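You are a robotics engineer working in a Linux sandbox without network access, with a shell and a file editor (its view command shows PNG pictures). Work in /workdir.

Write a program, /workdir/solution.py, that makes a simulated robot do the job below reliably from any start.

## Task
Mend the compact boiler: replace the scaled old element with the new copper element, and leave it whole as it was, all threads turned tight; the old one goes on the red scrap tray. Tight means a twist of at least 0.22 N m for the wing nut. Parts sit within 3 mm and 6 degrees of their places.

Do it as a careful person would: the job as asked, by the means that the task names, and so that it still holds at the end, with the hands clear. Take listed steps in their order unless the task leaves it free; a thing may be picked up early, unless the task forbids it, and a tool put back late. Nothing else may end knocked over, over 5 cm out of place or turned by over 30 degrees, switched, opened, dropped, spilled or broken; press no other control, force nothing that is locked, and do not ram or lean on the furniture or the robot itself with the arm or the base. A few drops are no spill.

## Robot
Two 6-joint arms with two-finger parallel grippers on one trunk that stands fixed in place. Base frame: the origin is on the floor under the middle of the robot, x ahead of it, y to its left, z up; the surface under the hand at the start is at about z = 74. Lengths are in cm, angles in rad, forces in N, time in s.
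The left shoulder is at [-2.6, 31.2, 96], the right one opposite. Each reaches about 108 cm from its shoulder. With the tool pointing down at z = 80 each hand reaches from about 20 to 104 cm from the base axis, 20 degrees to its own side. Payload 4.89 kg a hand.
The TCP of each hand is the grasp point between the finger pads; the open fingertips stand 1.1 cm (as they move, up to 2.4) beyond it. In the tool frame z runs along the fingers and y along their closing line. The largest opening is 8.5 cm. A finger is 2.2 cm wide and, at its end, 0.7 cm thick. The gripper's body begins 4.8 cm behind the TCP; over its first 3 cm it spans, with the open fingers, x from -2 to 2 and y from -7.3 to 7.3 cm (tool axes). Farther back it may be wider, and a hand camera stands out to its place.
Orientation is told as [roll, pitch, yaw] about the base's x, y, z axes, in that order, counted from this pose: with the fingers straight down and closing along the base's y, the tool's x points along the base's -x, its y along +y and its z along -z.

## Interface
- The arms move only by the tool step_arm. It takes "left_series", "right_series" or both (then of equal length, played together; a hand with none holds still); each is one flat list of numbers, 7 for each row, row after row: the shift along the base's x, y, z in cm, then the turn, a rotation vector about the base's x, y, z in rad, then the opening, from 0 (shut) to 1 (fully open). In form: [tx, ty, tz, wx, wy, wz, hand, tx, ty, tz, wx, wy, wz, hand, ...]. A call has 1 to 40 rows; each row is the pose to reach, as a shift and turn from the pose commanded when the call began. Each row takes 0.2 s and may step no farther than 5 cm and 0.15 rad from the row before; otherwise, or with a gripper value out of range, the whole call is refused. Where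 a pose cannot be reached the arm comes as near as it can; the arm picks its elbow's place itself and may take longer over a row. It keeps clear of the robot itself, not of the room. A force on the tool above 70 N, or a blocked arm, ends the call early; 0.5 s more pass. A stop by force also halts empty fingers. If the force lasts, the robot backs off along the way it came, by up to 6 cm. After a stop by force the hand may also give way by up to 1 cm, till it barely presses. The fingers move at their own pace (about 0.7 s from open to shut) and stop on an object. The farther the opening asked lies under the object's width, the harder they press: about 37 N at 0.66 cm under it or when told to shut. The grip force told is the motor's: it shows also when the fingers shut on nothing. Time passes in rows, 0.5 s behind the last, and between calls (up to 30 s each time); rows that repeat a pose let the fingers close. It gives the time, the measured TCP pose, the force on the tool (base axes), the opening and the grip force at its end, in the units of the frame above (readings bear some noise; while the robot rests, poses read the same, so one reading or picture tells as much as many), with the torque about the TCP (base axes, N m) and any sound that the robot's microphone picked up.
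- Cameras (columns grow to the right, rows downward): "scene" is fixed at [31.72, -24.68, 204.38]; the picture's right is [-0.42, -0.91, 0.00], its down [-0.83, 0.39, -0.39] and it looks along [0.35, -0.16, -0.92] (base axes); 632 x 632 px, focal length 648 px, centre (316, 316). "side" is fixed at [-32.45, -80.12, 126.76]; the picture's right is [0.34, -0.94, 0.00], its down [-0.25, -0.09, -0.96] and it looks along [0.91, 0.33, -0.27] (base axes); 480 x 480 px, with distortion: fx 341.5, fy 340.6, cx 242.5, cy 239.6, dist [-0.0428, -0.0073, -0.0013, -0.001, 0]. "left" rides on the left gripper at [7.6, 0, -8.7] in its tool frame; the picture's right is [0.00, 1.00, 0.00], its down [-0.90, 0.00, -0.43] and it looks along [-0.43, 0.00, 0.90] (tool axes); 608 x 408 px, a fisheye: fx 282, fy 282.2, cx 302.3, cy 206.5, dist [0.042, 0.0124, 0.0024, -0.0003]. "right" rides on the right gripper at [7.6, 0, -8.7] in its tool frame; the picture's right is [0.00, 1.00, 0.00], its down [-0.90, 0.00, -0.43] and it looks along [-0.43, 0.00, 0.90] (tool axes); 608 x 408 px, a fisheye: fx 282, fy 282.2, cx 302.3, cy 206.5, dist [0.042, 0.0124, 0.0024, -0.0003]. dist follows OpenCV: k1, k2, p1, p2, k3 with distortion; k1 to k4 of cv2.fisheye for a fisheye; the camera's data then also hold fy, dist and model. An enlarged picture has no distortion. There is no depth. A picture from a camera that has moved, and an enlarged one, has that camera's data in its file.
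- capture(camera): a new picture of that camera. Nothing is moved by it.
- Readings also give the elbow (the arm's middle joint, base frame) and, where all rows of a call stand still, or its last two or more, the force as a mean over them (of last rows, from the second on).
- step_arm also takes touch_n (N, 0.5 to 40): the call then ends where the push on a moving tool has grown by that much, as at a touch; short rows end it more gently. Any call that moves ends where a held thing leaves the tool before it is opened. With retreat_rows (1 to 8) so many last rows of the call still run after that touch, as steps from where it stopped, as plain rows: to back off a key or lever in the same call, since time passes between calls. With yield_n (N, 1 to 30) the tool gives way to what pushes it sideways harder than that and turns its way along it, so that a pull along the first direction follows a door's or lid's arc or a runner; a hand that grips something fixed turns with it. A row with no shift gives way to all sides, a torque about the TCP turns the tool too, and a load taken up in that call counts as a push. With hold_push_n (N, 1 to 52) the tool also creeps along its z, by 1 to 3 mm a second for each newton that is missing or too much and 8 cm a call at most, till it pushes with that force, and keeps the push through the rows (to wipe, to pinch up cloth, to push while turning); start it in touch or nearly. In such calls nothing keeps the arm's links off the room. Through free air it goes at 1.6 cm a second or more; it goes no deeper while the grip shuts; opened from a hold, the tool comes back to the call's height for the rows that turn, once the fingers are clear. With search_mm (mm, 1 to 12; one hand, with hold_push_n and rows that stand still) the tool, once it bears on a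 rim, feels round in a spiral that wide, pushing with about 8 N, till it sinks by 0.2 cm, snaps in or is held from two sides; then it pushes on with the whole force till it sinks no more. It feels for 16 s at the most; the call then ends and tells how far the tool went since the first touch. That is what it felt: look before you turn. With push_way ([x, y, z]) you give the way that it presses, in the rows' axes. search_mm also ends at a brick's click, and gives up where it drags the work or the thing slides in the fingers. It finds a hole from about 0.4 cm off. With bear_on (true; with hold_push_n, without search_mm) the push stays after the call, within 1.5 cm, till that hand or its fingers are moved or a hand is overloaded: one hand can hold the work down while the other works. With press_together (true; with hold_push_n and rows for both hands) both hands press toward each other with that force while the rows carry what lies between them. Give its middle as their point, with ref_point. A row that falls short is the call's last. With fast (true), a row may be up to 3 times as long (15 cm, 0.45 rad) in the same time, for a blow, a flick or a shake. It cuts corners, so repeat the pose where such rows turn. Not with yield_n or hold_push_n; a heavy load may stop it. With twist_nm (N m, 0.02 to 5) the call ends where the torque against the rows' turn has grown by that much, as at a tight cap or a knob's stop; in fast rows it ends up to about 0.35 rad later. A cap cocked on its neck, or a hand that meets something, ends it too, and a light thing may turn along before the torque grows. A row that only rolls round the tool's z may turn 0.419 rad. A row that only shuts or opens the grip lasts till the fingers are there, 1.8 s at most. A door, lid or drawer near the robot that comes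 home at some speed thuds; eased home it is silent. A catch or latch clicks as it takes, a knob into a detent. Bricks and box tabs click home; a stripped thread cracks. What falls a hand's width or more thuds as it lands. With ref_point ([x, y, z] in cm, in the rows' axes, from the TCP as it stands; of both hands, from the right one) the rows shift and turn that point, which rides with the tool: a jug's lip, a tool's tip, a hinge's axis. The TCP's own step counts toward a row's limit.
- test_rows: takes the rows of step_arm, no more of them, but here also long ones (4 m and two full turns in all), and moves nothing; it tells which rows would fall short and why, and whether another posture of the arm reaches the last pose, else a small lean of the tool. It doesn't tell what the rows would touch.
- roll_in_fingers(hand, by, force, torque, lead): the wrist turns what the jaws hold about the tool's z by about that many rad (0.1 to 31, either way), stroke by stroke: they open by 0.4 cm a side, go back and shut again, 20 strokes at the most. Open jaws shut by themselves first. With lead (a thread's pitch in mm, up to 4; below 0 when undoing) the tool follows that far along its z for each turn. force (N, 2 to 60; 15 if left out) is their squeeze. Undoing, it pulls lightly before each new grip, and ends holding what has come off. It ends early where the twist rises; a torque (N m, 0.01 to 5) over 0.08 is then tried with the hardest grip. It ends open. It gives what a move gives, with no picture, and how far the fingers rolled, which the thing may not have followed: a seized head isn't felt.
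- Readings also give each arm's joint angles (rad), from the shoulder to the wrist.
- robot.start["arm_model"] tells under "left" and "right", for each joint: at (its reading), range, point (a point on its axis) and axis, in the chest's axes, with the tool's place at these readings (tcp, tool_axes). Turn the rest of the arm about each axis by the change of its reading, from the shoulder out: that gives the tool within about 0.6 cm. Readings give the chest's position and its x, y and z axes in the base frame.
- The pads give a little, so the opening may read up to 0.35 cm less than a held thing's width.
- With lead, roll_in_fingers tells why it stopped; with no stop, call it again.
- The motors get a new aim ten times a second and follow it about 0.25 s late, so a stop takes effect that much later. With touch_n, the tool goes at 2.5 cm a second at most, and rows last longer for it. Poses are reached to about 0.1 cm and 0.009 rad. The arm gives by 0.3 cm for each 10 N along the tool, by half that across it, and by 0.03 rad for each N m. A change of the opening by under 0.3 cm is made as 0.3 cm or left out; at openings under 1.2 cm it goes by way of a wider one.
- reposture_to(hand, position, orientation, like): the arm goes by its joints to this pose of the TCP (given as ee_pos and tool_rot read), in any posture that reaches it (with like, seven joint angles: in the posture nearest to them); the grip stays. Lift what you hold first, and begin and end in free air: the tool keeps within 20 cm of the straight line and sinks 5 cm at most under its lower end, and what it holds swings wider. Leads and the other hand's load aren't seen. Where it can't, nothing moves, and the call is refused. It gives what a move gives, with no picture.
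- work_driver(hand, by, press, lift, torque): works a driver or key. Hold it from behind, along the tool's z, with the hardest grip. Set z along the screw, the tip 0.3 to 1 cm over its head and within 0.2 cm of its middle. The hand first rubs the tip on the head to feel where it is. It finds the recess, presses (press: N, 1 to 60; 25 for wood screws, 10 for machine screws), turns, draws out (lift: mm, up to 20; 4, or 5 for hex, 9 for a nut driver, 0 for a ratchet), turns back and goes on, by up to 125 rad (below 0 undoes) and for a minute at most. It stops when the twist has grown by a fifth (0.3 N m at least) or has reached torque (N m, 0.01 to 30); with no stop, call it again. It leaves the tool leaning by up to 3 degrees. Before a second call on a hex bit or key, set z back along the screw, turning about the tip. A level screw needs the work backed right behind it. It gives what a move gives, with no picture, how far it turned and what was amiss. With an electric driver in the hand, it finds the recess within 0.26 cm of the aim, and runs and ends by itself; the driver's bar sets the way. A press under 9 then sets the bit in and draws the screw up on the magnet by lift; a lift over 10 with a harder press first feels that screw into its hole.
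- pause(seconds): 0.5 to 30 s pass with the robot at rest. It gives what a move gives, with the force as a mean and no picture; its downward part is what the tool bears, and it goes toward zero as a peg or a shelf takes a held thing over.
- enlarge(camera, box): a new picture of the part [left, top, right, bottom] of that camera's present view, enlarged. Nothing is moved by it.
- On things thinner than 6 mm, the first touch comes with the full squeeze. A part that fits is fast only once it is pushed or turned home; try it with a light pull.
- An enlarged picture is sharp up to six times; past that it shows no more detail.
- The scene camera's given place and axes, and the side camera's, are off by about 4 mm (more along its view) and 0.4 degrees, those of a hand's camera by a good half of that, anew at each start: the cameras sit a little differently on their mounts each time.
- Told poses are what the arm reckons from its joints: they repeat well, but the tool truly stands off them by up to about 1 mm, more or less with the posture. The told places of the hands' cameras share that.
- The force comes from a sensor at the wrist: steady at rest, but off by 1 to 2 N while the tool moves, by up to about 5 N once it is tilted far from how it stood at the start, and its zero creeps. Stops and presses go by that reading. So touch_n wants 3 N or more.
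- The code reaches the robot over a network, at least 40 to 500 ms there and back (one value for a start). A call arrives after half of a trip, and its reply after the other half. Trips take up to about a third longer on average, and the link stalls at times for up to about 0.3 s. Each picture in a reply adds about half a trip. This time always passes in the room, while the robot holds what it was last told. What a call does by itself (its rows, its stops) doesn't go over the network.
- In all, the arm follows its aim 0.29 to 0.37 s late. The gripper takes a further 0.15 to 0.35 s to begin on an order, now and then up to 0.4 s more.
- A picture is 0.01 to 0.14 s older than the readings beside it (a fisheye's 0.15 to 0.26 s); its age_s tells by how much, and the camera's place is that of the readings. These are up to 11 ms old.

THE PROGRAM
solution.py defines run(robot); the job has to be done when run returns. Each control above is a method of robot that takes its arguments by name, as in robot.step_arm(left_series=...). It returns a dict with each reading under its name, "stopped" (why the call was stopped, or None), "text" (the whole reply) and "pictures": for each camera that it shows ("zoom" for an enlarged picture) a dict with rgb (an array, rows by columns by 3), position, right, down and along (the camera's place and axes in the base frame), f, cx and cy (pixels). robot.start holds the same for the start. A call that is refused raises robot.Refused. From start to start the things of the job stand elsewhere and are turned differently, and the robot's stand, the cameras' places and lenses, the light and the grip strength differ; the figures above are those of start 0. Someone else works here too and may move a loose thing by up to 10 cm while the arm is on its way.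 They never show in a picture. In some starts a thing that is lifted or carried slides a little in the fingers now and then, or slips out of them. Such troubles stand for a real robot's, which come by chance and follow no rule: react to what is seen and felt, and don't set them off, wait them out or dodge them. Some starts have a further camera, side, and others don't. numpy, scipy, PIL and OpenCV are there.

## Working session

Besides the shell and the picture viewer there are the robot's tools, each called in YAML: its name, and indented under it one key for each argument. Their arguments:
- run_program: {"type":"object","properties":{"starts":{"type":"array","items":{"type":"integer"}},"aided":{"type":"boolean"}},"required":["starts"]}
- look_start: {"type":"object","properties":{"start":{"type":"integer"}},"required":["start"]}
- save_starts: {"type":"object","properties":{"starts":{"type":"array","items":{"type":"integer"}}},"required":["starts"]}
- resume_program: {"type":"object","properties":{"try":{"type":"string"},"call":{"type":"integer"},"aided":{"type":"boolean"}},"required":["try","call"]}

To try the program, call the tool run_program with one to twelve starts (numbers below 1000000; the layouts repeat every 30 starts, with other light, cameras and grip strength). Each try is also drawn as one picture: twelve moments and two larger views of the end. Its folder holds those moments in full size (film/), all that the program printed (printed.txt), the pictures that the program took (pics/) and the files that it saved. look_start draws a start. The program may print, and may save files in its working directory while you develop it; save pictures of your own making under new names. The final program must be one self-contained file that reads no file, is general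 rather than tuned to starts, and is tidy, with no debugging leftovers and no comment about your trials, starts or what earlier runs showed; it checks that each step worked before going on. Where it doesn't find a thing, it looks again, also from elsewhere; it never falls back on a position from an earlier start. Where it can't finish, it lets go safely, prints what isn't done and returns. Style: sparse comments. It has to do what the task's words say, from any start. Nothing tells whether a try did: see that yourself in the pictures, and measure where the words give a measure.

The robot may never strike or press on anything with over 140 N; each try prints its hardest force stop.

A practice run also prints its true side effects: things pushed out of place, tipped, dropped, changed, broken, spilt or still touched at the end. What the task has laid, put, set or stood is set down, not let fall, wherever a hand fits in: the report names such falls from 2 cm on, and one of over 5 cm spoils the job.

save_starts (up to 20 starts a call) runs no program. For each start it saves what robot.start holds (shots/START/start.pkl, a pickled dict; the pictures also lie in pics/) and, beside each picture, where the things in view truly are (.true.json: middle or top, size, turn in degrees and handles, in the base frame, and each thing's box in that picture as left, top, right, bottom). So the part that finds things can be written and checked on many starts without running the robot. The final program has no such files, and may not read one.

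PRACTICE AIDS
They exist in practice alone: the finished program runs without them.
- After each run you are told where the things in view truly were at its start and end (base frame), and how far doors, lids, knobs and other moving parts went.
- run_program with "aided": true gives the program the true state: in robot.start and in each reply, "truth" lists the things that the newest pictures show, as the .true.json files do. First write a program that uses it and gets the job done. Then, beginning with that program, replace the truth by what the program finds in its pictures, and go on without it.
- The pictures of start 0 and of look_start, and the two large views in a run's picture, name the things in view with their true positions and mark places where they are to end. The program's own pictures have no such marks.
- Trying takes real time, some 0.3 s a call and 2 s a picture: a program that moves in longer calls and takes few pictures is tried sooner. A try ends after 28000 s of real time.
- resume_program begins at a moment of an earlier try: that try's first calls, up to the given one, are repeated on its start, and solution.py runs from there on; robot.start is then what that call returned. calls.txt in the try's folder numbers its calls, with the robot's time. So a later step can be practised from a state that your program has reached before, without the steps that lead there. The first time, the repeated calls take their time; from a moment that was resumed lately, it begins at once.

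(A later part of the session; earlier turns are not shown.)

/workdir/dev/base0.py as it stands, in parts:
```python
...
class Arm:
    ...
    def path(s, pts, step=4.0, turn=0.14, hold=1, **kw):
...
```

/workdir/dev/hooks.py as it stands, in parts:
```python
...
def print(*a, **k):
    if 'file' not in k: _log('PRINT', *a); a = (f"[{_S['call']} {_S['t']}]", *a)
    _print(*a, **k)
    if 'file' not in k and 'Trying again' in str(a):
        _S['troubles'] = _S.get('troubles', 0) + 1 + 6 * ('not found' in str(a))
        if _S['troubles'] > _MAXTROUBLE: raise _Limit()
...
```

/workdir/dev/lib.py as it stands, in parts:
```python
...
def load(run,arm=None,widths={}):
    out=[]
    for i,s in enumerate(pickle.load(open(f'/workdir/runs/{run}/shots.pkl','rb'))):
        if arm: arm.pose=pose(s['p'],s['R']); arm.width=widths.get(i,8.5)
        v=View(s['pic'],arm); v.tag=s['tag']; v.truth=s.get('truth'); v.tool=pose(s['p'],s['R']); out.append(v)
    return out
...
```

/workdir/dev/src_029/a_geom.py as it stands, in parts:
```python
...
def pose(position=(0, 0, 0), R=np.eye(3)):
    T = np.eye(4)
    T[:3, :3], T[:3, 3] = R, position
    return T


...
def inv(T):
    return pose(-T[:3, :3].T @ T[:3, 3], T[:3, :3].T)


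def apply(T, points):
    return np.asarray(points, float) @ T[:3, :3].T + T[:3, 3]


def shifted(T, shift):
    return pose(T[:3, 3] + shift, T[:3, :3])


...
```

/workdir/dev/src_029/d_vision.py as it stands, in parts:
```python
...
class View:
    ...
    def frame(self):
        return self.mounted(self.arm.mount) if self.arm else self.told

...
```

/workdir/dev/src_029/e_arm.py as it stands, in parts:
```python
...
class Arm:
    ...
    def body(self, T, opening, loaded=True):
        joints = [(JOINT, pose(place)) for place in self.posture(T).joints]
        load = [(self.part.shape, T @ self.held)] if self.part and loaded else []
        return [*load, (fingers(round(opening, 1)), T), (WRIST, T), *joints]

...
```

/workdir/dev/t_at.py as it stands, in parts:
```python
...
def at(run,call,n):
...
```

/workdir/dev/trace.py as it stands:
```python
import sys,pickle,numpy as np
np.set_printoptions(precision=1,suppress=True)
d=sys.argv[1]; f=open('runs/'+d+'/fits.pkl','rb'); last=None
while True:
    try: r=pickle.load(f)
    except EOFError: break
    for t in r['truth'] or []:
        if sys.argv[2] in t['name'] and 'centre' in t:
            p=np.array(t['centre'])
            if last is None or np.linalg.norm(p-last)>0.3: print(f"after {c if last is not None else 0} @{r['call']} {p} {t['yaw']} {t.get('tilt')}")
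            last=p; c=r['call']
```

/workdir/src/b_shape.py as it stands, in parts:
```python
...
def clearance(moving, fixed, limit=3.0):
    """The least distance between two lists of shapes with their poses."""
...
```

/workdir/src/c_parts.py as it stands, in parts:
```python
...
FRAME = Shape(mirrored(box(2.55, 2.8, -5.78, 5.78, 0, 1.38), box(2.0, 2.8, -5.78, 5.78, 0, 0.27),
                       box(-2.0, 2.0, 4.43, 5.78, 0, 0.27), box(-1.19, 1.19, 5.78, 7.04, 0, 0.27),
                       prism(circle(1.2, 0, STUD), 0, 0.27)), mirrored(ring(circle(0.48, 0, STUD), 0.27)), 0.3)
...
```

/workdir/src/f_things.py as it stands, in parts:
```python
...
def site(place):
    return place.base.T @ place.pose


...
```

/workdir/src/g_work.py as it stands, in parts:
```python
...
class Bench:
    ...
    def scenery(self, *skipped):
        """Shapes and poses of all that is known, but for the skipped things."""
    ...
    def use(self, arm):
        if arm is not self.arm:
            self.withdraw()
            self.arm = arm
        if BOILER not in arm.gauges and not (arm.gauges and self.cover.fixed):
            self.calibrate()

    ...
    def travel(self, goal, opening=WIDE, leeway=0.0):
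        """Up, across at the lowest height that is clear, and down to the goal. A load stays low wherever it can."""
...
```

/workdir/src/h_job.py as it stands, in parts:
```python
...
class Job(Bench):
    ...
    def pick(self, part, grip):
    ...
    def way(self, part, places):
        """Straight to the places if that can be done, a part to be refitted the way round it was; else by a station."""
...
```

```bash
cd /workdir && cat dev/show.sh; grep -n "" runs/030_start214/log.txt | awk -F'[][]' '{split($2,a," "); if (a[1]>=118 && a[1]<=228) print}' | cut -d: -f2- | cut -c1-230
```

```text
#!/bin/bash
# show.sh run from to [all]
awk -v a=$2 -v b=$3 '{n=substr($0,2,4)+0; if(n>=a&&n<=b) print}' /workdir/runs/$1/log.txt | if [ -z "$4" ]; then grep -E -v " n=[0-9]+ .*g=[0-9.-]+ $"; else cat; fi | cut -c1-${5:-240}
[ 118  434.3]    l n=5 {'touch_n': 10} p=[-8.66  1.93 96.95] r=[-0.   -0.02 -0.04] f=[ 0.   0.5 -0.9] tz=0.01 w=2.81 g=0.0 
[ 119  434.3] check right wing nut: seen 0.81 at [-8.55  1.93 90.2 ] yaw -90.0 moved [0.02 0.02 0.  ] ERR [0.09 0.15 0.05] yaw -0.3 tilt 0.0/0 
[ 119  434.3] >> pick clamp frame (5.6, 0.0)
[ 120  439.6]    l n=17  p=[ 0.26  0.03 96.87] r=[ 0.   -0.   -1.61] f=[0.2 0.8 0. ] tz=0.02 w=7.05 g=0.0 
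[ 121  439.6] check clamp frame: seen 0.50 at [ 0.18 -0.04 90.8 ] yaw -0.2 moved [-0.07 -0.04  0.  ] ERR [ 0.04  0.03 -0.01] yaw 0.5 tilt 0.0/0 
[ 122  441.6]    l n=2  p=[ 0.13 -0.04 95.26] r=[ 0.01  0.   -1.62] f=[ 0.4  0.6 -0.1] tz=0.01 w=7.05 g=0.0 
[ 123  443.3]    l n=4 {'touch_n': 6} p=[ 0.24 -0.03 93.68] r=[-0.01  0.   -1.61] f=[0.1 0.5 0. ] tz=0.01 w=7.05 g=0.1 
[ 124  444.6]    l n=2 {'touch_n': 6} p=[ 0.16 -0.11 92.83] r=[-0.   -0.   -1.62] f=[0.5 0.5 0.2] tz=0.05 w=7.05 g=0.1 
[ 125  446.9]    l n=1  p=[ 0.16 -0.11 92.84] r=[-0.   -0.   -1.62] f=[0.5 0.5 0.3] tz=0.05 w=5.59 g=43.6 
[ 126  449.6]    l n=9  p=[ 0.17 -0.03 95.83] r=[-0.   -0.   -1.62] f=[-0.1  0.9 -2. ] tz=-0.01 w=5.59 g=42.6 
[ 127  450.9]    l n=2  p=[ 0.21 -0.03 96.34] r=[-0.   -0.   -1.62] f=[ 0.2  0.6 -2. ] tz=-0.01 w=5.59 g=42.4 
[ 127  450.9] >> put ('boiler', array([-8.8, -8.6, 90.2]), 0.0)
[ 127  450.9] >> lower ('boiler', array([-8.8, -8.6, 90.2]), 0.0)
[ 128  453.7]    l n=9  p=[-8.59 -8.64 94.74] r=[ 0.   -0.   -1.62] f=[ 0.5  0.7 -1.2] tz=0.02 w=5.59 g=42.2 
[ 129  453.7] check_grip clamp frame: seen 0.60 at [-8.53 -8.52 92.45] yaw -0.1 moved [ 0.06  0.11 -0.23] ERR [0.09 0.1  0.04] yaw 0.6 tilt 0.3/0 
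[ 130  453.7] check boiler: seen 0.55 at [0.21 0.02 0.  ] yaw 0.1 moved [-0.04  0.01  0.  ] ERR [-1.13  0.19  0.3 ] yaw 0.8 tilt 0.0/0 
[ 131  456.4]    l n=3 {'touch_n': 5} p=[-8.63 -8.68 93.55] r=[ 0.01  0.   -1.61] f=[ 0.3  0.4 -1.2] tz=0.03 w=5.59 g=42.5 
[ 132  458.6]    l n=8 {'touch_n': 3.5} p=[-8.6  -8.69 92.63] r=[ 0.01  0.   -1.61] f=[ 0.9  0.2 -0.2] tz=0.01 w=5.59 g=42.8 stopped in row 7 (left hand): the force on the tool changed by as much as was asked
[ 132  458.6] << lower True height 0.14 ERR [0.08 0.06 0.13] yaw -0.3 tilt 0.1/1
[ 133  460.1]    l n=1  p=[-8.6  -8.69 92.63] r=[ 0.01  0.   -1.61] f=[0.5 0.4 0.1] tz=0.0 w=6.99 g=0.0 
[ 134  462.8]    l n=5 {'touch_n': 10} p=[-8.66 -8.67 96.67] r=[ 0.01  0.   -1.61] f=[ 0.1  0.1 -0.9] tz=0.01 w=7.05 g=0.0 
[ 135  462.8] check clamp frame: seen 0.52 at [-8.58 -8.61 90.2 ] yaw 0.1 moved [-0.04 -0.04  0.  ] ERR [ 0.04  0.02 -0.01] yaw -0.3 tilt 0.0/0 
[ 135  462.8] >> pick old element (2.16, 0.0)
[ 136  469.4]    l n=23  p=[ 0.23 -0.02 97.27] r=[0.01 0.   0.75] f=[ 0.   0.4 -0.1] tz=0.03 w=3.33 g=0.1 
[ 137  469.4] check old element: seen 0.55 at [ 0.14  0.09 90.2 ] yaw 0.3 moved [-0.08  0.08  0.  ] ERR [-0.    0.16  0.  ] yaw 1.0 tilt 0.0/0 
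[ 138  471.5]    l n=2  p=[ 0.11  0.06 95.8 ] r=[-0.    0.    0.75] f=[ 0.6  0.3 -0.1] tz=0.03 w=3.33 g=0.1 
[ 139  473.2]    l n=4 {'touch_n': 6} p=[ 0.17  0.11 94.08] r=[-0.01 -0.01  0.76] f=[ 0.4  0.6 -0.4] tz=0.03 w=3.33 g=0.0 
[ 140  474.5]    l n=2 {'touch_n': 6} p=[ 0.21  0.09 93.38] r=[0.01 0.   0.74] f=[0.4 0.6 0.2] tz=0.02 w=3.33 g=0.0 
[ 141  476.2]    l n=1  p=[ 0.21  0.09 93.39] r=[0.01 0.   0.75] f=[-0.1  0.7  0.2] tz=0.02 w=2.03 g=43.4 
[ 142  478.9]    l n=9  p=[ 0.17  0.09 96.34] r=[0.01 0.   0.75] f=[ 0.2  0.6 -3.4] tz=0.01 w=2.03 g=43.3 
[ 143  481.8]    l n=10  p=[  0.19   0.11 104.84] r=[0.01 0.   0.75] f=[ 0.4  0.4 -3.9] tz=-0.01 w=2.03 g=43.0 
[ 143  481.8] >> put ('scrap tray', array([0.  , 0.  , 9.59]), 0.0)
[ 143  481.8] >> lower ('scrap tray', array([0.  , 0.  , 9.59]), 0.0)
[ 144  486.6]    l n=18  p=[-0.04 26.51 90.39] r=[0.   0.   0.75] f=[ 0.1  0.6 -3.1] tz=0.01 w=2.03 g=44.0 
[ 145  486.6] check_grip old element: seen 0.66 at [-0.14 26.48 87.29] yaw 0.2 moved [-0.1  -0.03  0.02] ERR [-0.    0.13  0.09] yaw 0.8 tilt 0.2/0 
[ 146  486.6] check scrap tray: seen 0.76 at [ 0.09 26.53 75.2 ] yaw -0.0 moved [0.09 0.03 0.  ] ERR [-0.08  0.08  0.  ] yaw 0.7 tilt 0.0/0 
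[ 147  489.5]    l n=4 {'touch_n': 5} p=[ 0.21 26.55 88.88] r=[0.   0.   0.74] f=[ 0.4  0.7 -2.5] tz=0.02 w=2.03 g=44.3 
[ 148  491.7]    l n=8 {'touch_n': 3.5} p=[ 0.23 26.56 87.95] r=[0.01 0.   0.74] f=[ 0.1  0.5 -3.2] tz=0.01 w=2.03 g=43.1 stopped in row 7 (left hand): the force on the tool changed by as much as was asked
[ 148  491.7] << lower True height 0.06 ERR [-0.04  0.18  0.15] yaw 0.2 tilt 0.1/0
[ 149  493.2]    l n=1  p=[ 0.23 26.56 87.96] r=[0.01 0.   0.74] f=[ 0.3  0.3 -0.3] tz=0.01 w=3.28 g=0.1 
[ 150  495.9]    l n=5 {'touch_n': 10} p=[ 0.14 26.52 91.97] r=[0.01 0.   0.74] f=[ 0.3  0.4 -0.9] tz=0.0 w=3.28 g=0.0 
[ 151  495.9] check old element: seen 0.53 at [ 0.12 26.27 84.79] yaw -0.5 moved [-0.02 -0.26  0.  ] ERR [-0.07  0.02  0.1 ] yaw 0.2 tilt 0.0/1 
[ 151  495.9] >> pick new element (2.16, 0.0)
[ 152  502.9]    l n=26  p=[ -4.94 -27.68  91.49] r=[ 0.   -0.01 -0.59] f=[ 0.3  0.3 -0.2] tz=0.02 w=3.28 g=0.0 
[ 153  502.9] check new element: seen 0.14 at [ -4.83 -27.79  84.39] yaw 7.1 moved [ 0.22 -0.13  0.  ] ERR [ 2.31 -8.5   3.2 ] yaw 41.8 tilt 0.0/78 
[ 153  502.9] PRINT Trying again: the new element is not where it was.
[ 154  506.4]    l n=5 {'touch_n': 10} p=[ -5.03 -27.61  95.48] r=[-0.01 -0.05 -0.58] f=[ 0.4  0.3 -0.8] tz=0.0 w=3.28 g=0.2 
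[ 155  511.3]    l n=20  p=[ -7.71   2.76 108.56] r=[ 0.   -0.   -0.39] f=[ 0.6  0.3 -0.5] tz=0.01 w=8.48 g=0.0 
[ 156  511.3] check boiler: seen 0.63 at [ 0.21 -0.05  0.  ] yaw 0.1 moved [-0.   -0.06  0.  ] ERR [-1.13  0.13  0.3 ] yaw 0.8 tilt 0.0/0 
[ 157  517.2]    l n=22  p=[-11.66 -31.31  92.35] r=[ 0.    0.   -0.79] f=[ 0.4  0.7 -0.3] tz=0.01 w=8.48 g=0.1 
[ 158  517.2] check thermostat: seen 0.66 at [-10.03 -33.    83.6 ] yaw 16.0 moved [ 0.04 -0.17  0.  ] ERR [0.2  0.01 0.03] yaw 1.7 tilt 0.0/0 
[ 159  522.3]    l n=18  p=[-11.91  -6.91 105.92] r=[ 0.    0.   -0.54] f=[ 0.4  0.1 -0.4] tz=0.01 w=8.48 g=0.0 
[ 160  522.3] check clamp frame: seen 0.65 at [-8.61 -8.61 90.2 ] yaw 0.1 moved [-0.03  0.01  0.  ] ERR [ 0.01  0.02 -0.01] yaw -0.2 tilt 0.0/0 
[ 160  522.3] >> locate new element
[ 161  528.3]    l n=22  p=[ -2.47 -22.46  97.82] r=[ 0.1   0.01 -2.41] f=[ 0.6  0.  -0.3] tz=0.02 w=8.48 g=0.1 
[ 163  533.3]    l n=18  p=[ -9.6  -24.11  97.87] r=[ 0.   -0.   -0.71] f=[ 0.9  0.9 -0.1] tz=0.01 w=8.48 g=0.1 
[ 165  538.4]    l n=18  p=[ -9.49 -31.45  97.83] r=[-0.1   0.01  1.  ] f=[ 0.8  0.8 -0.4] tz=-0.01 w=8.48 g=0.0 
[ 166  538.4] scan new element cpu 28 0.46 [ -7.34 -19.27  78.19] t1.37 | 0.46 [ -7.34 -19.27  78.19] t1.37 | 0.46 [ -7.34 -19.27  78.19] t1.37 | 0.46 [ -7.34 -19.27  78.19] t1.37 ERR [0.04 0.01 0.09] yaw -0.4 tilt 78.3/78
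[ 167  573.3]    l n=18  p=[-11.96 -15.98  97.26] r=[-0.    0.   -0.64] f=[0.2 0.8 0.1] tz=0.03 w=8.48 g=0.0 
[ 169  578.9]    l n=21  p=[ -8.01 -23.19  93.71] r=[0.   0.   1.35] f=[0.4 0.6 0.1] tz=0.03 w=8.48 g=0.0 
[ 170  578.9] measure new element cpu 9 0.46 [ -7.36 -19.25  78.16] t1.36 | 0.46 [ -7.36 -19.26  78.17] t1.36 | 0.46 [ -7.36 -19.26  78.17] t1.36 | 0.46 [ -7.36 -19.26  78.17] t1.36 ERR [0.03 0.03 0.06] yaw 0.6 tilt 77.8/78
[ 170  578.9] >> pick new element (0.76, 1.2)
[ 171  597.7]    l n=25  p=[-10.4  -22.42  84.34] r=[ 0.27  0.2  -0.53] f=[ 0.2  1.3 -0.3] tz=-0.01 w=1.85 g=0.1 
[ 172  597.7] check new element: seen 0.47 at [ -4.81 -20.93  78.77] yaw -34.1 moved [0.06 0.04 0.  ] ERR [0.09 0.08 0.02] yaw 0.6 tilt 77.8/78 
[ 173  599.7]    l n=2  p=[-10.39 -21.83  82.8 ] r=[ 0.27  0.21 -0.54] f=[ 0.3  1.2 -0.2] tz=-0.02 w=1.85 g=0.1 
[ 174  601.4]    l n=4 {'touch_n': 6} p=[-10.49 -21.31  81.31] r=[ 0.27  0.21 -0.53] f=[ 0.1  1.1 -0.4] tz=0.0 w=1.85 g=0.0 
[ 175  602.7]    l n=2 {'touch_n': 6} p=[-10.47 -21.04  80.56] r=[ 0.26  0.2  -0.53] f=[-0.1  0.8 -0.1] tz=-0.03 w=1.85 g=0.1 
[ 176  604.2]    l n=1  p=[-10.48 -21.05  80.57] r=[ 0.26  0.2  -0.53] f=[-1.3  1.6  1. ] tz=-0.01 w=0.75 g=43.4 
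[ 177  606.9]    l n=9  p=[-10.51 -21.06  83.55] r=[ 0.27  0.2  -0.53] f=[ 0.   1.4 -3.8] tz=-0.05 w=0.75 g=43.8 
[ 177  606.9] >> put ('board', array([-10.5, -23.5,  84.4]), 0.0)
[ 177  606.9] >> lower ('board', array([-10.5, -23.5,  84.4]), 0.0)
[ 178  613.1]    l n=25  p=[-14.53 -25.02  82.7 ] r=[ 0.01 -1.14 -0.31] f=[ 4.1 -1.7 -2.1] tz=0.12 w=0.75 g=43.7 heard: thud
[ 179  613.1] check_grip new element: seen 0.41 at [-10.02 -23.56  86.63] yaw -33.4 moved [ 0.5  -0.07 -0.23] ERR [0.29 0.24 0.14] yaw 1.3 tilt 3.8/3 
[ 180  617.9]    l n=2  p=[-14.7  -25.2   82.72] r=[ 0.07 -1.2  -0.3 ] f=[ 4.  -1.8 -2.6] tz=0.17 w=0.75 g=44.2 
[ 181  617.9] check_grip new element: seen 0.44 at [-10.81 -23.5   87.02] yaw -30.1 moved [-0.26  0.02  0.08] ERR [0.19 0.21 0.23] yaw 0.6 tilt 3.4/1 
[ 182  622.8]    l n=2  p=[-14.56 -25.15  82.79] r=[ 0.04 -1.14 -0.27] f=[ 4.1 -1.4 -2.6] tz=0.1 w=0.75 g=43.6 
[ 183  622.8] check_grip new element: seen 0.42 at [-10.18 -23.51  86.79] yaw -30.0 moved [ 0.24 -0.05 -0.06] ERR [0.26 0.22 0.1 ] yaw 0.7 tilt 3.3/3 
[ 184  627.7]    l n=2  p=[-14.66 -25.2   82.7 ] r=[ 0.07 -1.2  -0.3 ] f=[ 3.9 -1.8 -2.4] tz=0.16 w=0.75 g=43.7 
[ 185  629.5]    l n=4 {'touch_n': 5} p=[-14.63 -25.15  81.17] r=[ 0.07 -1.21 -0.3 ] f=[ 3.7 -1.5 -2.2] tz=0.12 w=0.75 g=43.7 
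[ 186  631.5]    l n=8 {'touch_n': 3.5} p=[-14.64 -25.11  80.26] r=[ 0.06 -1.2  -0.3 ] f=[ 4.3 -2.   0. ] tz=0.14 w=0.75 g=44.2 stopped in row 6 (left hand): the force on the tool changed by as much as was asked
[ 186  631.5] << lower True height 0.12 ERR [0.23 0.16 0.12] yaw 0.7 tilt 0.2/1
[ 187  633.0]    l n=1  p=[-14.64 -25.11  80.27] r=[ 0.04 -1.2  -0.28] f=[ 4.3 -1.5  0.2] tz=0.12 w=1.95 g=0.2 
[ 188  635.7]    l n=6 {'touch_n': 10} p=[-18.33 -24.46  81.69] r=[ 0.04 -1.2  -0.28] f=[ 4.6 -2.  -0.5] tz=0.16 w=1.95 g=0.1 
[ 188  635.7] >> locate new element
[ 189  643.7]    l n=35  p=[ -6.45 -19.42  98.01] r=[ 0.01 -0.   -2.4 ] f=[0.1 0.6 0.4] tz=0.03 w=8.48 g=0.1 
[ 191  648.7]    l n=18  p=[-14.96 -19.9   98.  ] r=[-0.    0.   -0.71] f=[0.7 1.1 0.1] tz=0.04 w=8.48 g=0.1 
[ 193  653.7]    l n=18  p=[-13.4  -28.38  97.99] r=[0.   0.   0.99] f=[ 0.3  1.3 -0.1] tz=0.01 w=8.48 g=0.1 
[ 194  653.7] scan new element cpu 24 0.59 [-10.55 -23.38  81.35] t0.02 | 0.59 [-10.55 -23.38  81.35] t0.02 | 0.59 [-10.55 -23.38  81.35] t0.02 | 0.59 [-10.55 -23.38  81.35] t0.02 ERR [0.07 0.03 0.15] yaw -0.5 tilt 1.4/1
[ 195  690.1]    l n=25  p=[-10.21 -19.43  96.82] r=[-0.   0.  -1.7] f=[0.2 0.9 1. ] tz=0.01 w=8.48 g=0.1 
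[ 197  695.5]    l n=20  p=[-14.33 -24.68  96.88] r=[0.   0.   0.29] f=[0.5 1.2 0.6] tz=0.01 w=8.48 g=0.0 
[ 198  695.5] measure new element cpu 8 0.46 [-10.56 -23.35  81.37] t0.03 | 0.46 [-10.56 -23.35  81.37] t0.03 | 0.46 [-10.55 -23.36  81.36] t0.03 | 0.46 [-10.55 -23.36  81.36] t0.03 ERR [0.07 0.06 0.17] yaw -0.2 tilt 1.6/1
[ 199  710.9]    l n=18  p=[ -7.77   2.73 108.57] r=[-0.    0.   -0.39] f=[0.5 0.7 0.1] tz=0.02 w=8.48 g=0.0 
[ 200  710.9] check boiler: seen 0.65 at [ 0.19 -0.01  0.  ] yaw 0.0 moved [-0.02  0.04  0.  ] ERR [-1.15  0.17  0.3 ] yaw 0.7 tilt 0.0/0 
[ 200  710.9] >> pick new element (2.16, 0.0)
[ 201  717.5]    l n=20  p=[-10.46 -23.28  91.45] r=[ 0.  -0.  -1.1] f=[0.4 0.8 0.9] tz=0.02 w=3.28 g=0.0 
[ 202  717.5] check new element: seen 0.52 at [-10.41 -23.31  84.39] yaw -30.1 moved [ 0.09 -0.03  0.  ] ERR [0.21 0.1  0.1 ] yaw 0.6 tilt 0.0/1 
[ 203  719.5]    l n=2  p=[-10.45 -23.28  89.93] r=[ 0.   -0.   -1.09] f=[0.4 1.  1. ] tz=0.03 w=3.28 g=0.1 
[ 204  721.2]    l n=4 {'touch_n': 6} p=[-10.36 -23.33  88.3 ] r=[-0.    0.01 -1.08] f=[0.4 0.9 0.7] tz=0.02 w=3.28 g=0.1 
[ 205  722.5]    l n=2 {'touch_n': 6} p=[-10.38 -23.32  87.52] r=[ 0.   -0.   -1.09] f=[0.4 0.7 0.9] tz=0.02 w=3.28 g=0.0 
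[ 206  724.2]    l n=1  p=[-10.4  -23.33  87.54] r=[-0.01 -0.   -1.09] f=[-0.6  0.4  1.2] tz=0.01 w=2.21 g=43.5 
[ 207  726.9]    l n=9  p=[-10.39 -23.28  90.54] r=[-0.   -0.   -1.09] f=[ 0.4  1.  -2.7] tz=-0.01 w=2.16 g=43.4 
[ 207  726.9] >> put ('boiler', array([ 0. ,  0. , 90.2]), 0.0)
[ 207  726.9] >> lower ('boiler', array([ 0. ,  0. , 90.2]), 0.0)
[ 208  731.5]    l n=18  p=[  0.18   0.   104.81] r=[ 0.01  0.   -0.56] f=[ 0.7  0.6 -1.9] tz=0.0 w=2.16 g=43.2 
[ 209  731.5] check_grip new element: seen 0.64 at [  0.12   0.07 101.71] yaw -0.4 moved [-0.07  0.05  0.02] ERR [-0.    0.09  0.11] yaw 0.3 tilt 0.9/1 
[ 210  731.5] check boiler: seen 0.54 at [ 0.18 -0.01  0.  ] yaw -0.0 moved [-0.01  0.    0.  ] ERR [-1.16  0.17  0.3 ] yaw 0.7 tilt 0.0/0 
[ 211  737.4]    l n=18 {'touch_n': 5} p=[ 0.27 -0.07 96.18] r=[ 0.01  0.01 -0.56] f=[ 0.2  1.4 -1.6] tz=0.02 w=2.16 g=43.7 
[ 212  738.7]    l n=2 {'touch_n': 5} p=[ 0.25 -0.12 95.4 ] r=[ 0.02  0.01 -0.56] f=[ 0.7  1.3 -1.9] tz=0.01 w=2.16 g=42.9 
[ 213  738.7] check_grip new element: seen 0.69 at [ 0.24  0.02 92.35] yaw -0.1 moved [0.07 0.03 0.06] ERR [0.12 0.09 0.16] yaw -0.4 tilt 0.3/1 
[ 214  738.7] check boiler: seen 0.55 at [0.21 0.05 0.  ] yaw -0.3 moved [0.03 0.06 0.  ] ERR [-1.13  0.23  0.3 ] yaw 0.4 tilt 0.0/0 
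[ 215  741.2]    l n=2 {'touch_n': 5} p=[ 0.26 -0.13 94.76] r=[ 0.02  0.01 -0.56] f=[ 0.4  1.  -1.6] tz=0.02 w=2.16 g=42.8 
[ 216  742.5]    l n=2 {'touch_n': 5} p=[ 0.19 -0.03 94.21] r=[ 0.01  0.02 -0.56] f=[ 0.5  1.1 -1.5] tz=0.03 w=2.16 g=43.8 
[ 217  744.5]    l n=8 {'touch_n': 3.5} p=[ 0.21 -0.1  93.42] r=[ 0.01  0.02 -0.56] f=[ 0.2  0.8 -1.6] tz=0.01 w=2.16 g=44.2 stopped in row 6 (left hand): the force on the tool changed by as much as was asked
[ 217  744.5] << lower True height 0.17 ERR [0.13 0.18 0.18] yaw 0.2 tilt 0.2/0
[ 218  746.2]    l n=1  p=[ 0.21 -0.11 93.43] r=[ 0.01  0.02 -0.56] f=[0.  0.7 0.8] tz=0.01 w=3.33 g=0.0 
[ 219  748.9]    l n=5 {'touch_n': 10} p=[ 0.27 -0.19 97.41] r=[ 0.01  0.02 -0.56] f=[0.2 1.2 0.3] tz=0.0 w=3.33 g=0.0 
[ 220  748.9] check new element: seen 0.52 at [ 0.19 -0.   90.2 ] yaw -0.5 moved [ 0.01 -0.03  0.  ] ERR [0.15 0.16 0.  ] yaw 0.2 tilt 0.0/0 
[ 221  748.9] check boiler: seen 0.58 at [0.18 0.04 0.  ] yaw -0.3 moved [-0.03 -0.02  0.  ] ERR [-1.16  0.22  0.3 ] yaw 0.4 tilt 0.0/0 
[ 221  748.9] >> pick clamp frame (5.6, 0.0)
[ 222  753.7]    l n=13  p=[-8.65 -8.6  96.24] r=[ 0.   0.  -1.6] f=[0.1 1.1 1. ] tz=0.02 w=7.05 g=0.0 
[ 223  753.7] check clamp frame: seen 0.12 at [-8.62 -8.32 90.2 ] yaw -0.1 moved [-0.    0.29  0.  ]  
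[ 223  753.7] PRINT Trying again: the clamp frame is not where it was.
[ 224  757.1]    l n=5 {'touch_n': 10} p=[ -8.65  -8.6  100.3 ] r=[ 0.   0.  -1.6] f=[ 0.1  0.9 -0.2] tz=0.0 w=7.05 g=0.1 
[ 225  761.2]    l n=16  p=[ -7.79   2.86 108.48] r=[ 0.   0.  -0.4] f=[0.1 0.4 0.1] tz=0.01 w=8.53 g=0.1 
[ 226  761.2] check boiler: seen 0.66 at [ 0.19 -0.03  0.  ] yaw 0.0 moved [ 0.   -0.07  0.  ] ERR [-1.16  0.15  0.3 ] yaw 0.7 tilt 0.0/0 
[ 227  764.6]    l n=9  p=[-9.14  2.13 99.84] r=[-0.   -0.01 -0.41] f=[0.2 1.  0.7] tz=0.01 w=8.53 g=0.0 
[ 228  764.6] check right wing nut: seen 0.82 at [-8.54  1.89 90.2 ] yaw -89.8 moved [ 0.01 -0.04  0.  ] ERR [0.1  0.11 0.05] yaw -0.2 tilt 0.0/0 
[ 228  764.6] >> locate clamp frame
```

View /workdir/runs/030_start214/film.png

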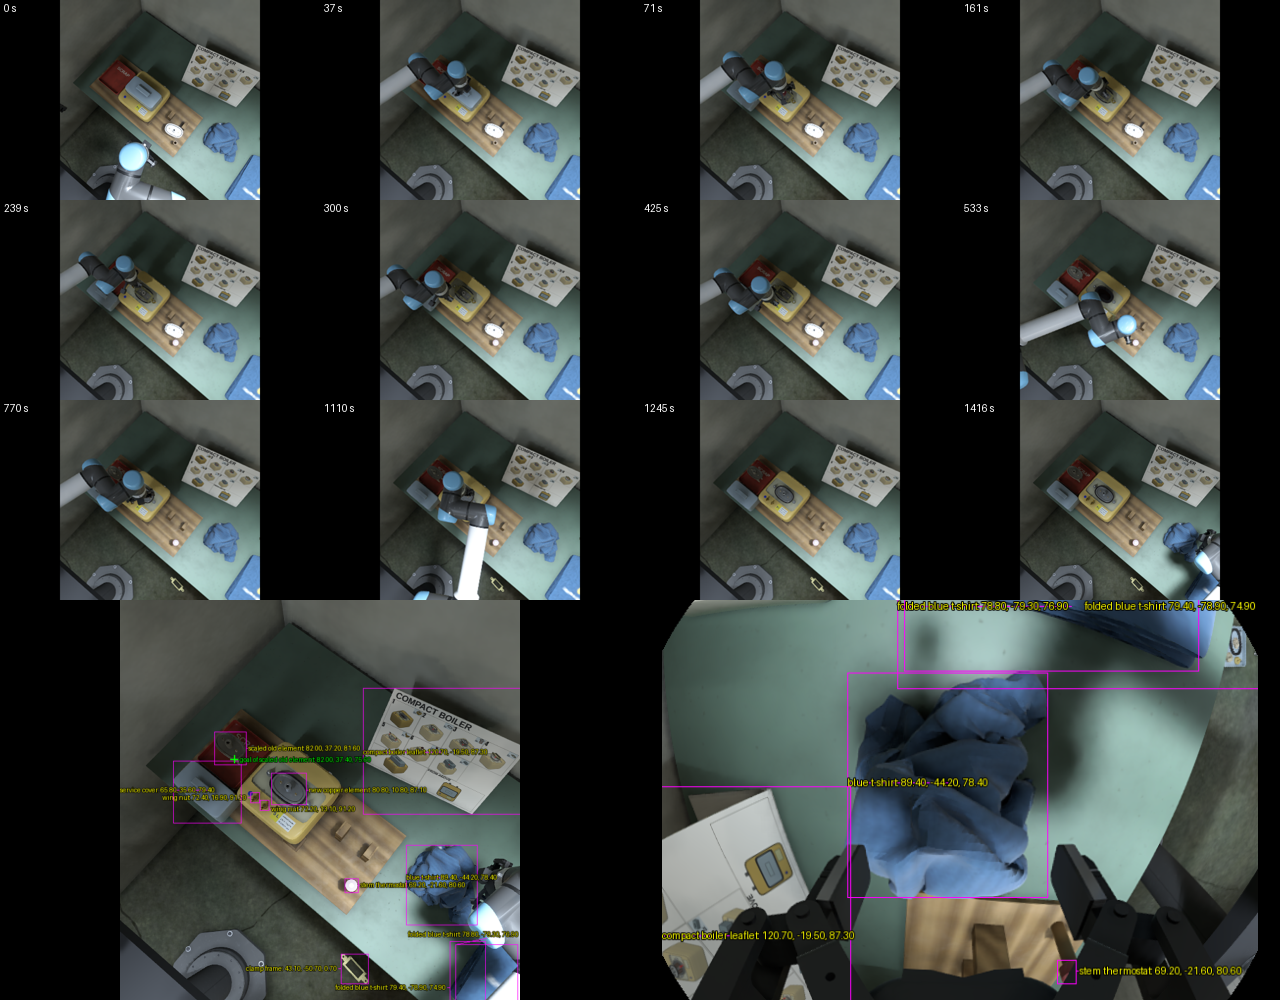

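```bash
cd /workdir && python dev/trace.py 030_start214 "clamp frame" | tail -8; python dev/trace.py 030_start214 "new copper element" | head -8; cat dev/see.py; sed -n '170,180p' runs/030_start214/calls.txt | cut -c1-300; ls runs/030_start214 runs/030_start214/pics | head -30; ls runs/030_start214/pics | wc -l
```

```text
after 0 @30 [80.8 11.  91.5] -93.0 0
after 121 @129 [71.8  2.7 93.1] -93.0 0
after 130 @135 [71.8  2.7 90.9] -92.0 0
after 172 @179 [ 43.1 -50.7   0.7] -99.0 0
after 0 @9 [ 74.5 -16.6  81.2] 101.0 1
after 151 @153 [72.5 -8.1 78.1] 53.0 78
after 172 @179 [ 69.3 -12.4  83.4] 53.0 3
after 179 @181 [ 69.  -12.3  83.7] 57.0 1
after 183 @194 [ 69.2 -12.   81.2] 57.0 1
after 202 @209 [80.9 10.9 98.5] 87.0 1
after 210 @213 [80.9 10.9 89.1] 88.0 1
after 214 @220 [80.8 10.8 87.1] 87.0 0
"""see.py run:call,call ..."""
import sys; sys.path.insert(0,'dev')
from lib import *
ims=[]
for a in sys.argv[1:]:
    run,calls=a.split(':'); calls=list(map(int,calls.split(',')))
    for r in records(run):
        if r['call'] in calls:
            vs,oth=views_of(r,run)
            for v in vs: ims.append(overlay(v,[(globals()[r['shape']],r['T'])],oth,up=520/v.rgb.shape[1],gamma=0.7))
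show(ims,3)
170 579.2 s enlarge
171 597.7 s step_arm
172 598.1 s enlarge
173 599.7 s step_arm
174 601.4 s step_arm
175 602.7 s step_arm
176 604.2 s step_arm
177 606.9 s step_arm
178 613.1 s step_arm
179 613.4 s enlarge
180 617.9 s step_arm
runs/030_start214:
calls.txt
film
film.png
fits.pkl
log.txt
pics
printed.txt
solution.py

runs/030_start214/pics:
000_left.json
000_left.png
000_right.json
000_right.png
000_scene.json
000_scene.png
000_side.json
000_side.png
004_scene.json
004_scene.png
007_zoom.json
007_zoom.png
009_zoom.json
009_zoom.png
012_zoom.json
012_zoom.png
015_zoom.json
015_zoom.png
025_left.json
224
```

```bash
cd /workdir && cat dev/t_at.py dev/resume.py dev/x_res.py dev/x_until.py dev/x_u.py; python - <<'P'
import pickle,numpy as np
s=pickle.load(open('shots/4/start.pkl','rb'))
m=s['arm_model']['left']
for k in m: print(k,m[k])
print(s['chest position'],s['left_elbow'],s['left_ee_pos'])
P
python dev/see.py 030_start214:160,172,179
```

```text
"""t_at.py run call layout : the believed state at that call, in the mock"""
import sys,time; sys.path.insert(0,'dev')
from t_case import *
def at(run,call,n):
    R=[r for r in records(run) if r['call']<=call and r['kind'] in('check','calibrate','measure','check_grip') and r['seen']>0.3]
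    P={r['name']:r['T'] for r in R}
    j,B=setup(n); j.survey(); j.locate(j.new)
    j.board.T=R[-1]['board']
    for p in *j.parts,j.tray,j.tube,j.boiler:
        if p.name in P: p.T=P[p.name]
    for p in j.parts: p.fixed=p.seated()
    return j
if __name__=='__main__':
    j=at(sys.argv[1],int(sys.argv[2]),int(sys.argv[3])); part=[p for p in j.parts if p.name==sys.argv[4]][0]
    for p in j.parts: print(p.name,(inv(j.board.T)@p.T)[:3,3],round(yaw_of(inv(j.board.T)@p.T),2),p.fixed)
    why(j,part,[g for g in part.grips if g.cost<0.3])
    print(j.plan(part,part.seats))
"""resume.py run call layout side 'step name' [unseen part names] -> dev/x_res.py"""
import sys; sys.path.insert(0,'dev')
from lib import *
run,call,n,side,step,*unseen=sys.argv[1:]
R=[r for r in records(run) if r['call']<=int(call) and r['kind'] in('check','calibrate','measure','check_grip')]
P={r['name']:r['T'].round(5).tolist() for r in R}; st=pickle.load(open(f'shots/{n}/start.pkl','rb'))
open('dev/x_res.py','w').write(f'''
_P={P!r}
_MODEL={ {k:dict(point=np.array(v['point']).tolist()) for k,v in st['arm_model'].items() if k in('left','right')}!r}
_run2=run
def run(robot):
    s=robot.start; s.setdefault('arm_model',_MODEL)
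    s['pictures']={{c:robot.capture(camera=c)['pictures'][c] for c in('left','right')}}; _S['pic']=1
    _run2(robot)
_steps=Job.steps
def _restore(s):
    s.board.T=s.boiler.T=np.array(_P['boiler']); s.tube.seen=False; s.move_boiler(s.boiler.T); s.tray.T=s.board.T@flat(0,26.5,BOARD_TOP)
    s.new.T=s.board.T@flat(2,-26,84.4)
    for p in s.cover,*s.nuts,s.frame,s.old,s.thermostat: p.T=site(p.seats[0])
    for p in *s.parts,s.tray,s.tube:
        if p.name in _P: p.T=np.array(_P[p.name])
    for p in s.parts: p.seen=p.name not in {unseen!r}; p.fixed=p.seen and p.seated()
    s.arm=s.arms[{side=="right"}]; s.arm.set_jaw(WIDE)
def steps(s):
    yield 'restore',_restore,s
    yield from itertools.dropwhile(lambda x:x[0]!={step!r},_steps(s))
Job.steps=steps
''')

_P={'boiler': [[0.99459, 0.10385, 0.0, 84.88886], [-0.10385, 0.99459, 0.0, 20.21102], [0.0, 0.0, 1.0, 0.0], [0.0, 0.0, 0.0, 1.0]], 'cover': [[0.99464, 0.10344, 0.0, 71.28149], [-0.10344, 0.99464, -0.0, 45.7153], [-0.0, 0.0, 1.0, 75.2], [0.0, 0.0, 0.0, 1.0]], 'new element': [[0.40141, 0.9159, 0.0, 71.76987], [-0.9159, 0.40141, -0.0, -2.15581], [-0.0, -0.0, 1.0, 84.4], [0.0, 0.0, 0.0, 1.0]], 'thermostat': [[0.99522, 0.09767, -0.0, 71.10862], [-0.09767, 0.99522, 0.0, -11.50237], [0.0, -0.0, 1.0, 83.6], [0.0, 0.0, 0.0, 1.0]], 'tube': [[0.98862, 0.15046, 0.0, 71.17205], [-0.15046, 0.98862, 0.0, -11.49829], [0.0, 0.0, 1.0, 83.6], [0.0, 0.0, 0.0, 1.0]], 'left wing nut': [[-0.10051, 0.99494, 0.0, 76.85832], [-0.99494, -0.10051, 0.0, 27.01758], [0.0, -0.0, 1.0, 90.2], [0.0, 0.0, 0.0, 1.0]], 'right wing nut': [[-0.09549, -0.99541, 0.00565, 84.06334], [0.99542, -0.09547, 0.00428, 12.45892], [-0.00372, 0.00603, 0.99997, 91.91788], [0.0, 0.0, 0.0, 1.0]]}
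_MODEL={'left': {'point': [[6.0, 42.0, 0.0], [7.87, 28.33, 0.0], [7.87, 28.33, 0.0], [2.16, 40.77, 42.31], [40.53, 46.02, 48.39], [42.26, 33.44, 48.39], [52.15, 34.79, 38.37]]}, 'right': {'point': [[6.0, -42.0, 0.0], [0.19, -29.48, 0.0], [0.19, -29.48, 0.0], [7.6, -40.48, 42.45], [43.03, -24.03, 45.67], [37.68, -12.51, 45.67], [46.74, -8.27, 35.68]]}}
_run2=run
def run(robot):
    s=robot.start; s.setdefault('arm_model',_MODEL)
    s['pictures']={c:robot.capture(camera=c)['pictures'][c] for c in('left','right')}; _S['pic']=1
    _run2(robot)
_steps=Job.steps
def _restore(s):
    s.board.T=s.boiler.T=np.array(_P['boiler']); s.tube.seen=False; s.move_boiler(s.boiler.T); s.tray.T=s.board.T@flat(0,26.5,BOARD_TOP)
    s.new.T=s.board.T@flat(2,-26,84.4)
    for p in s.cover,*s.nuts,s.frame,s.old,s.thermostat: p.T=site(p.seats[0])
    for p in *s.parts,s.tray,s.tube:
        if p.name in _P: p.T=np.array(_P[p.name])
    for p in s.parts: p.seen=p.name not in []; p.fixed=p.seen and p.seated()
    s.arm=s.arms[False]; s.arm.set_jaw(WIDE)
def steps(s):
    yield 'restore',_restore,s
    yield from itertools.dropwhile(lambda x:x[0]!='take the right wing nut off',_steps(s))
Job.steps=steps

_stepsu = Job.steps
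def _su(s): yield from itertools.takewhile(lambda x: x[0] != _UNTIL, _stepsu(s))
Job.steps = _su
_UNTIL='take the clamp frame off'
at [-0.05463, -0.09704, 0.00017, 1.48126, 1.38474, 1.57062, -0.05411]
range [[-2.96706, 2.96706], [-1.65806, 1.95477], [0.0, 0.0], [0.03491, 2.86234], [-1.15192, 4.76475], [-2.96706, 2.96706], [-3.05433, 3.05433]]
point [[6.0, 42.0, 0.0], [6.75, 28.22, 0.0], [6.75, 28.22, 0.0], [1.93, 41.08, 42.3], [40.39, 43.18, 49.57], [41.08, 30.5, 49.57], [51.07, 31.04, 39.57]]
axis [[0.0, 0.0, -1.0], [-0.0546, 0.9985, 0.0], [0.0, 0.0, 0.0], [-0.0546, 0.9985, 0.0], [0.0546, -0.9985, 0.0], [0.9985, 0.0546, 0.0004], [-0.0004, 0.0002, 1.0]]
slides [False, False, False, False, False, False, False]
tcp [51.08, 31.04, 25.37]
tool_axes [[-1.0, -0.0005, -0.0004], [-0.0005, 1.0, -0.0002], [0.0004, -0.0002, -1.0]]
[0.01, -0.02, 96.0] [1.9, 41.11, 138.32] [51.07, 31.06, 121.36]
```

View /tmp/a.png

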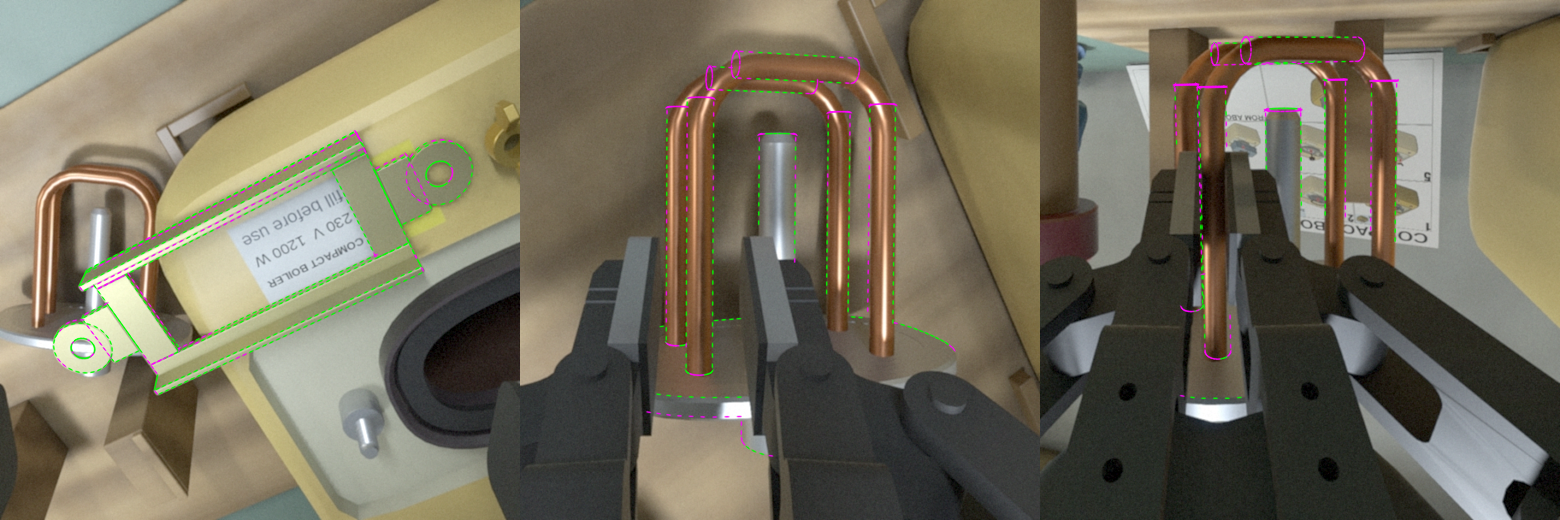

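```bash
cd /workdir && cat > dev/t_214.py <<'P'
import sys; sys.path.insert(0,'dev')
from t_at import *
j=at('030_start214',172,4); j.arm=j.arms[0]
w=j.way(j.new,j.new.seats); print(w.arm.side,w.grip.width,w.grip.cost,w.place.pose[:3,3])
j.use(w.arm); j.pick(j.new,w.grip)
arm=j.arm; f=arm.play
def play(rows,**k):
    for T,_ in rows:
        b=arm.body(T,0.8); fr=[(FRAME,j.frame.T)]
        print(apply(inv(j.board.T),T[:3,3]),'load-frame %.2f hand-frame %.2f all %.2f'%(clearance(b[:1],fr),clearance(b[1:],fr),clearance(b,j.scenery(j.new))))
    return f(rows,**k)
arm.play=play
place=j.way(j.new,j.new.seats).place
t=time.time(); j.travel(shifted(site(place)@inv(arm.held),Z*2.5)); print(time.time()-t)
P
OMP_NUM_THREADS=1 python dev/t_214.py
```

```text
left 0.76 1.2 [-10.5 -23.5  84.4]
[-10.507 -21.058  86.543] load-frame 2.86 hand-frame 0.21 all 0.21
[-10.507 -21.058  89.543] load-frame 1.45 hand-frame 1.62 all 1.11
[-10.507 -21.058  92.543] load-frame -0.14 hand-frame 1.67 all -0.14
[-10.507 -21.058  95.543] load-frame -0.00 hand-frame 2.81 all -0.00
[-10.507 -21.058  98.543] load-frame 1.59 hand-frame 3.00 all 1.59
[-10.816 -21.362  98.543] load-frame 1.36 hand-frame 3.00 all 1.36
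[-11.125 -21.666  98.543] load-frame 1.30 hand-frame 3.00 all 1.30
[-11.435 -21.97   98.543] load-frame 1.72 hand-frame 3.00 all 1.72
[-11.744 -22.274  98.543] load-frame 1.82 hand-frame 3.00 all 1.82
[-12.053 -22.578  98.543] load-frame 1.72 hand-frame 3.00 all 1.72
[-12.362 -22.882  98.543] load-frame 1.72 hand-frame 3.00 all 1.72
[-12.671 -23.186  98.543] load-frame 1.77 hand-frame 3.00 all 1.77
[-12.98  -23.49   98.543] load-frame 1.87 hand-frame 3.00 all 1.87
[-13.29  -23.794  98.543] load-frame 2.31 hand-frame 3.00 all 2.31
[-13.599 -24.098  98.543] load-frame 2.75 hand-frame 3.00 all 2.75
[-13.908 -24.402  97.043] load-frame 2.56 hand-frame 3.00 all 2.56
[-14.217 -24.706  97.043] load-frame 2.82 hand-frame 3.00 all 2.82
[-14.32  -24.807  94.543] load-frame 2.27 hand-frame 3.00 all 2.27
[-14.423 -24.908  92.043] load-frame 2.44 hand-frame 3.00 all 2.44
[-14.526 -25.009  89.543] load-frame 2.58 hand-frame 3.00 all 2.58
[-14.526 -25.009  89.543] load-frame 2.58 hand-frame 3.00 all 2.58
[-14.526 -25.009  87.281] load-frame 0.95 hand-frame 3.00 all 0.95
[-14.526 -25.009  85.019] load-frame 0.54 hand-frame 3.00 all 0.54
[-14.526 -25.009  82.758] load-frame 2.60 hand-frame 3.00 all 2.15
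[-14.526 -25.009  82.758] load-frame 2.60 hand-frame 3.00 all 2.15
0.2098393440246582
```

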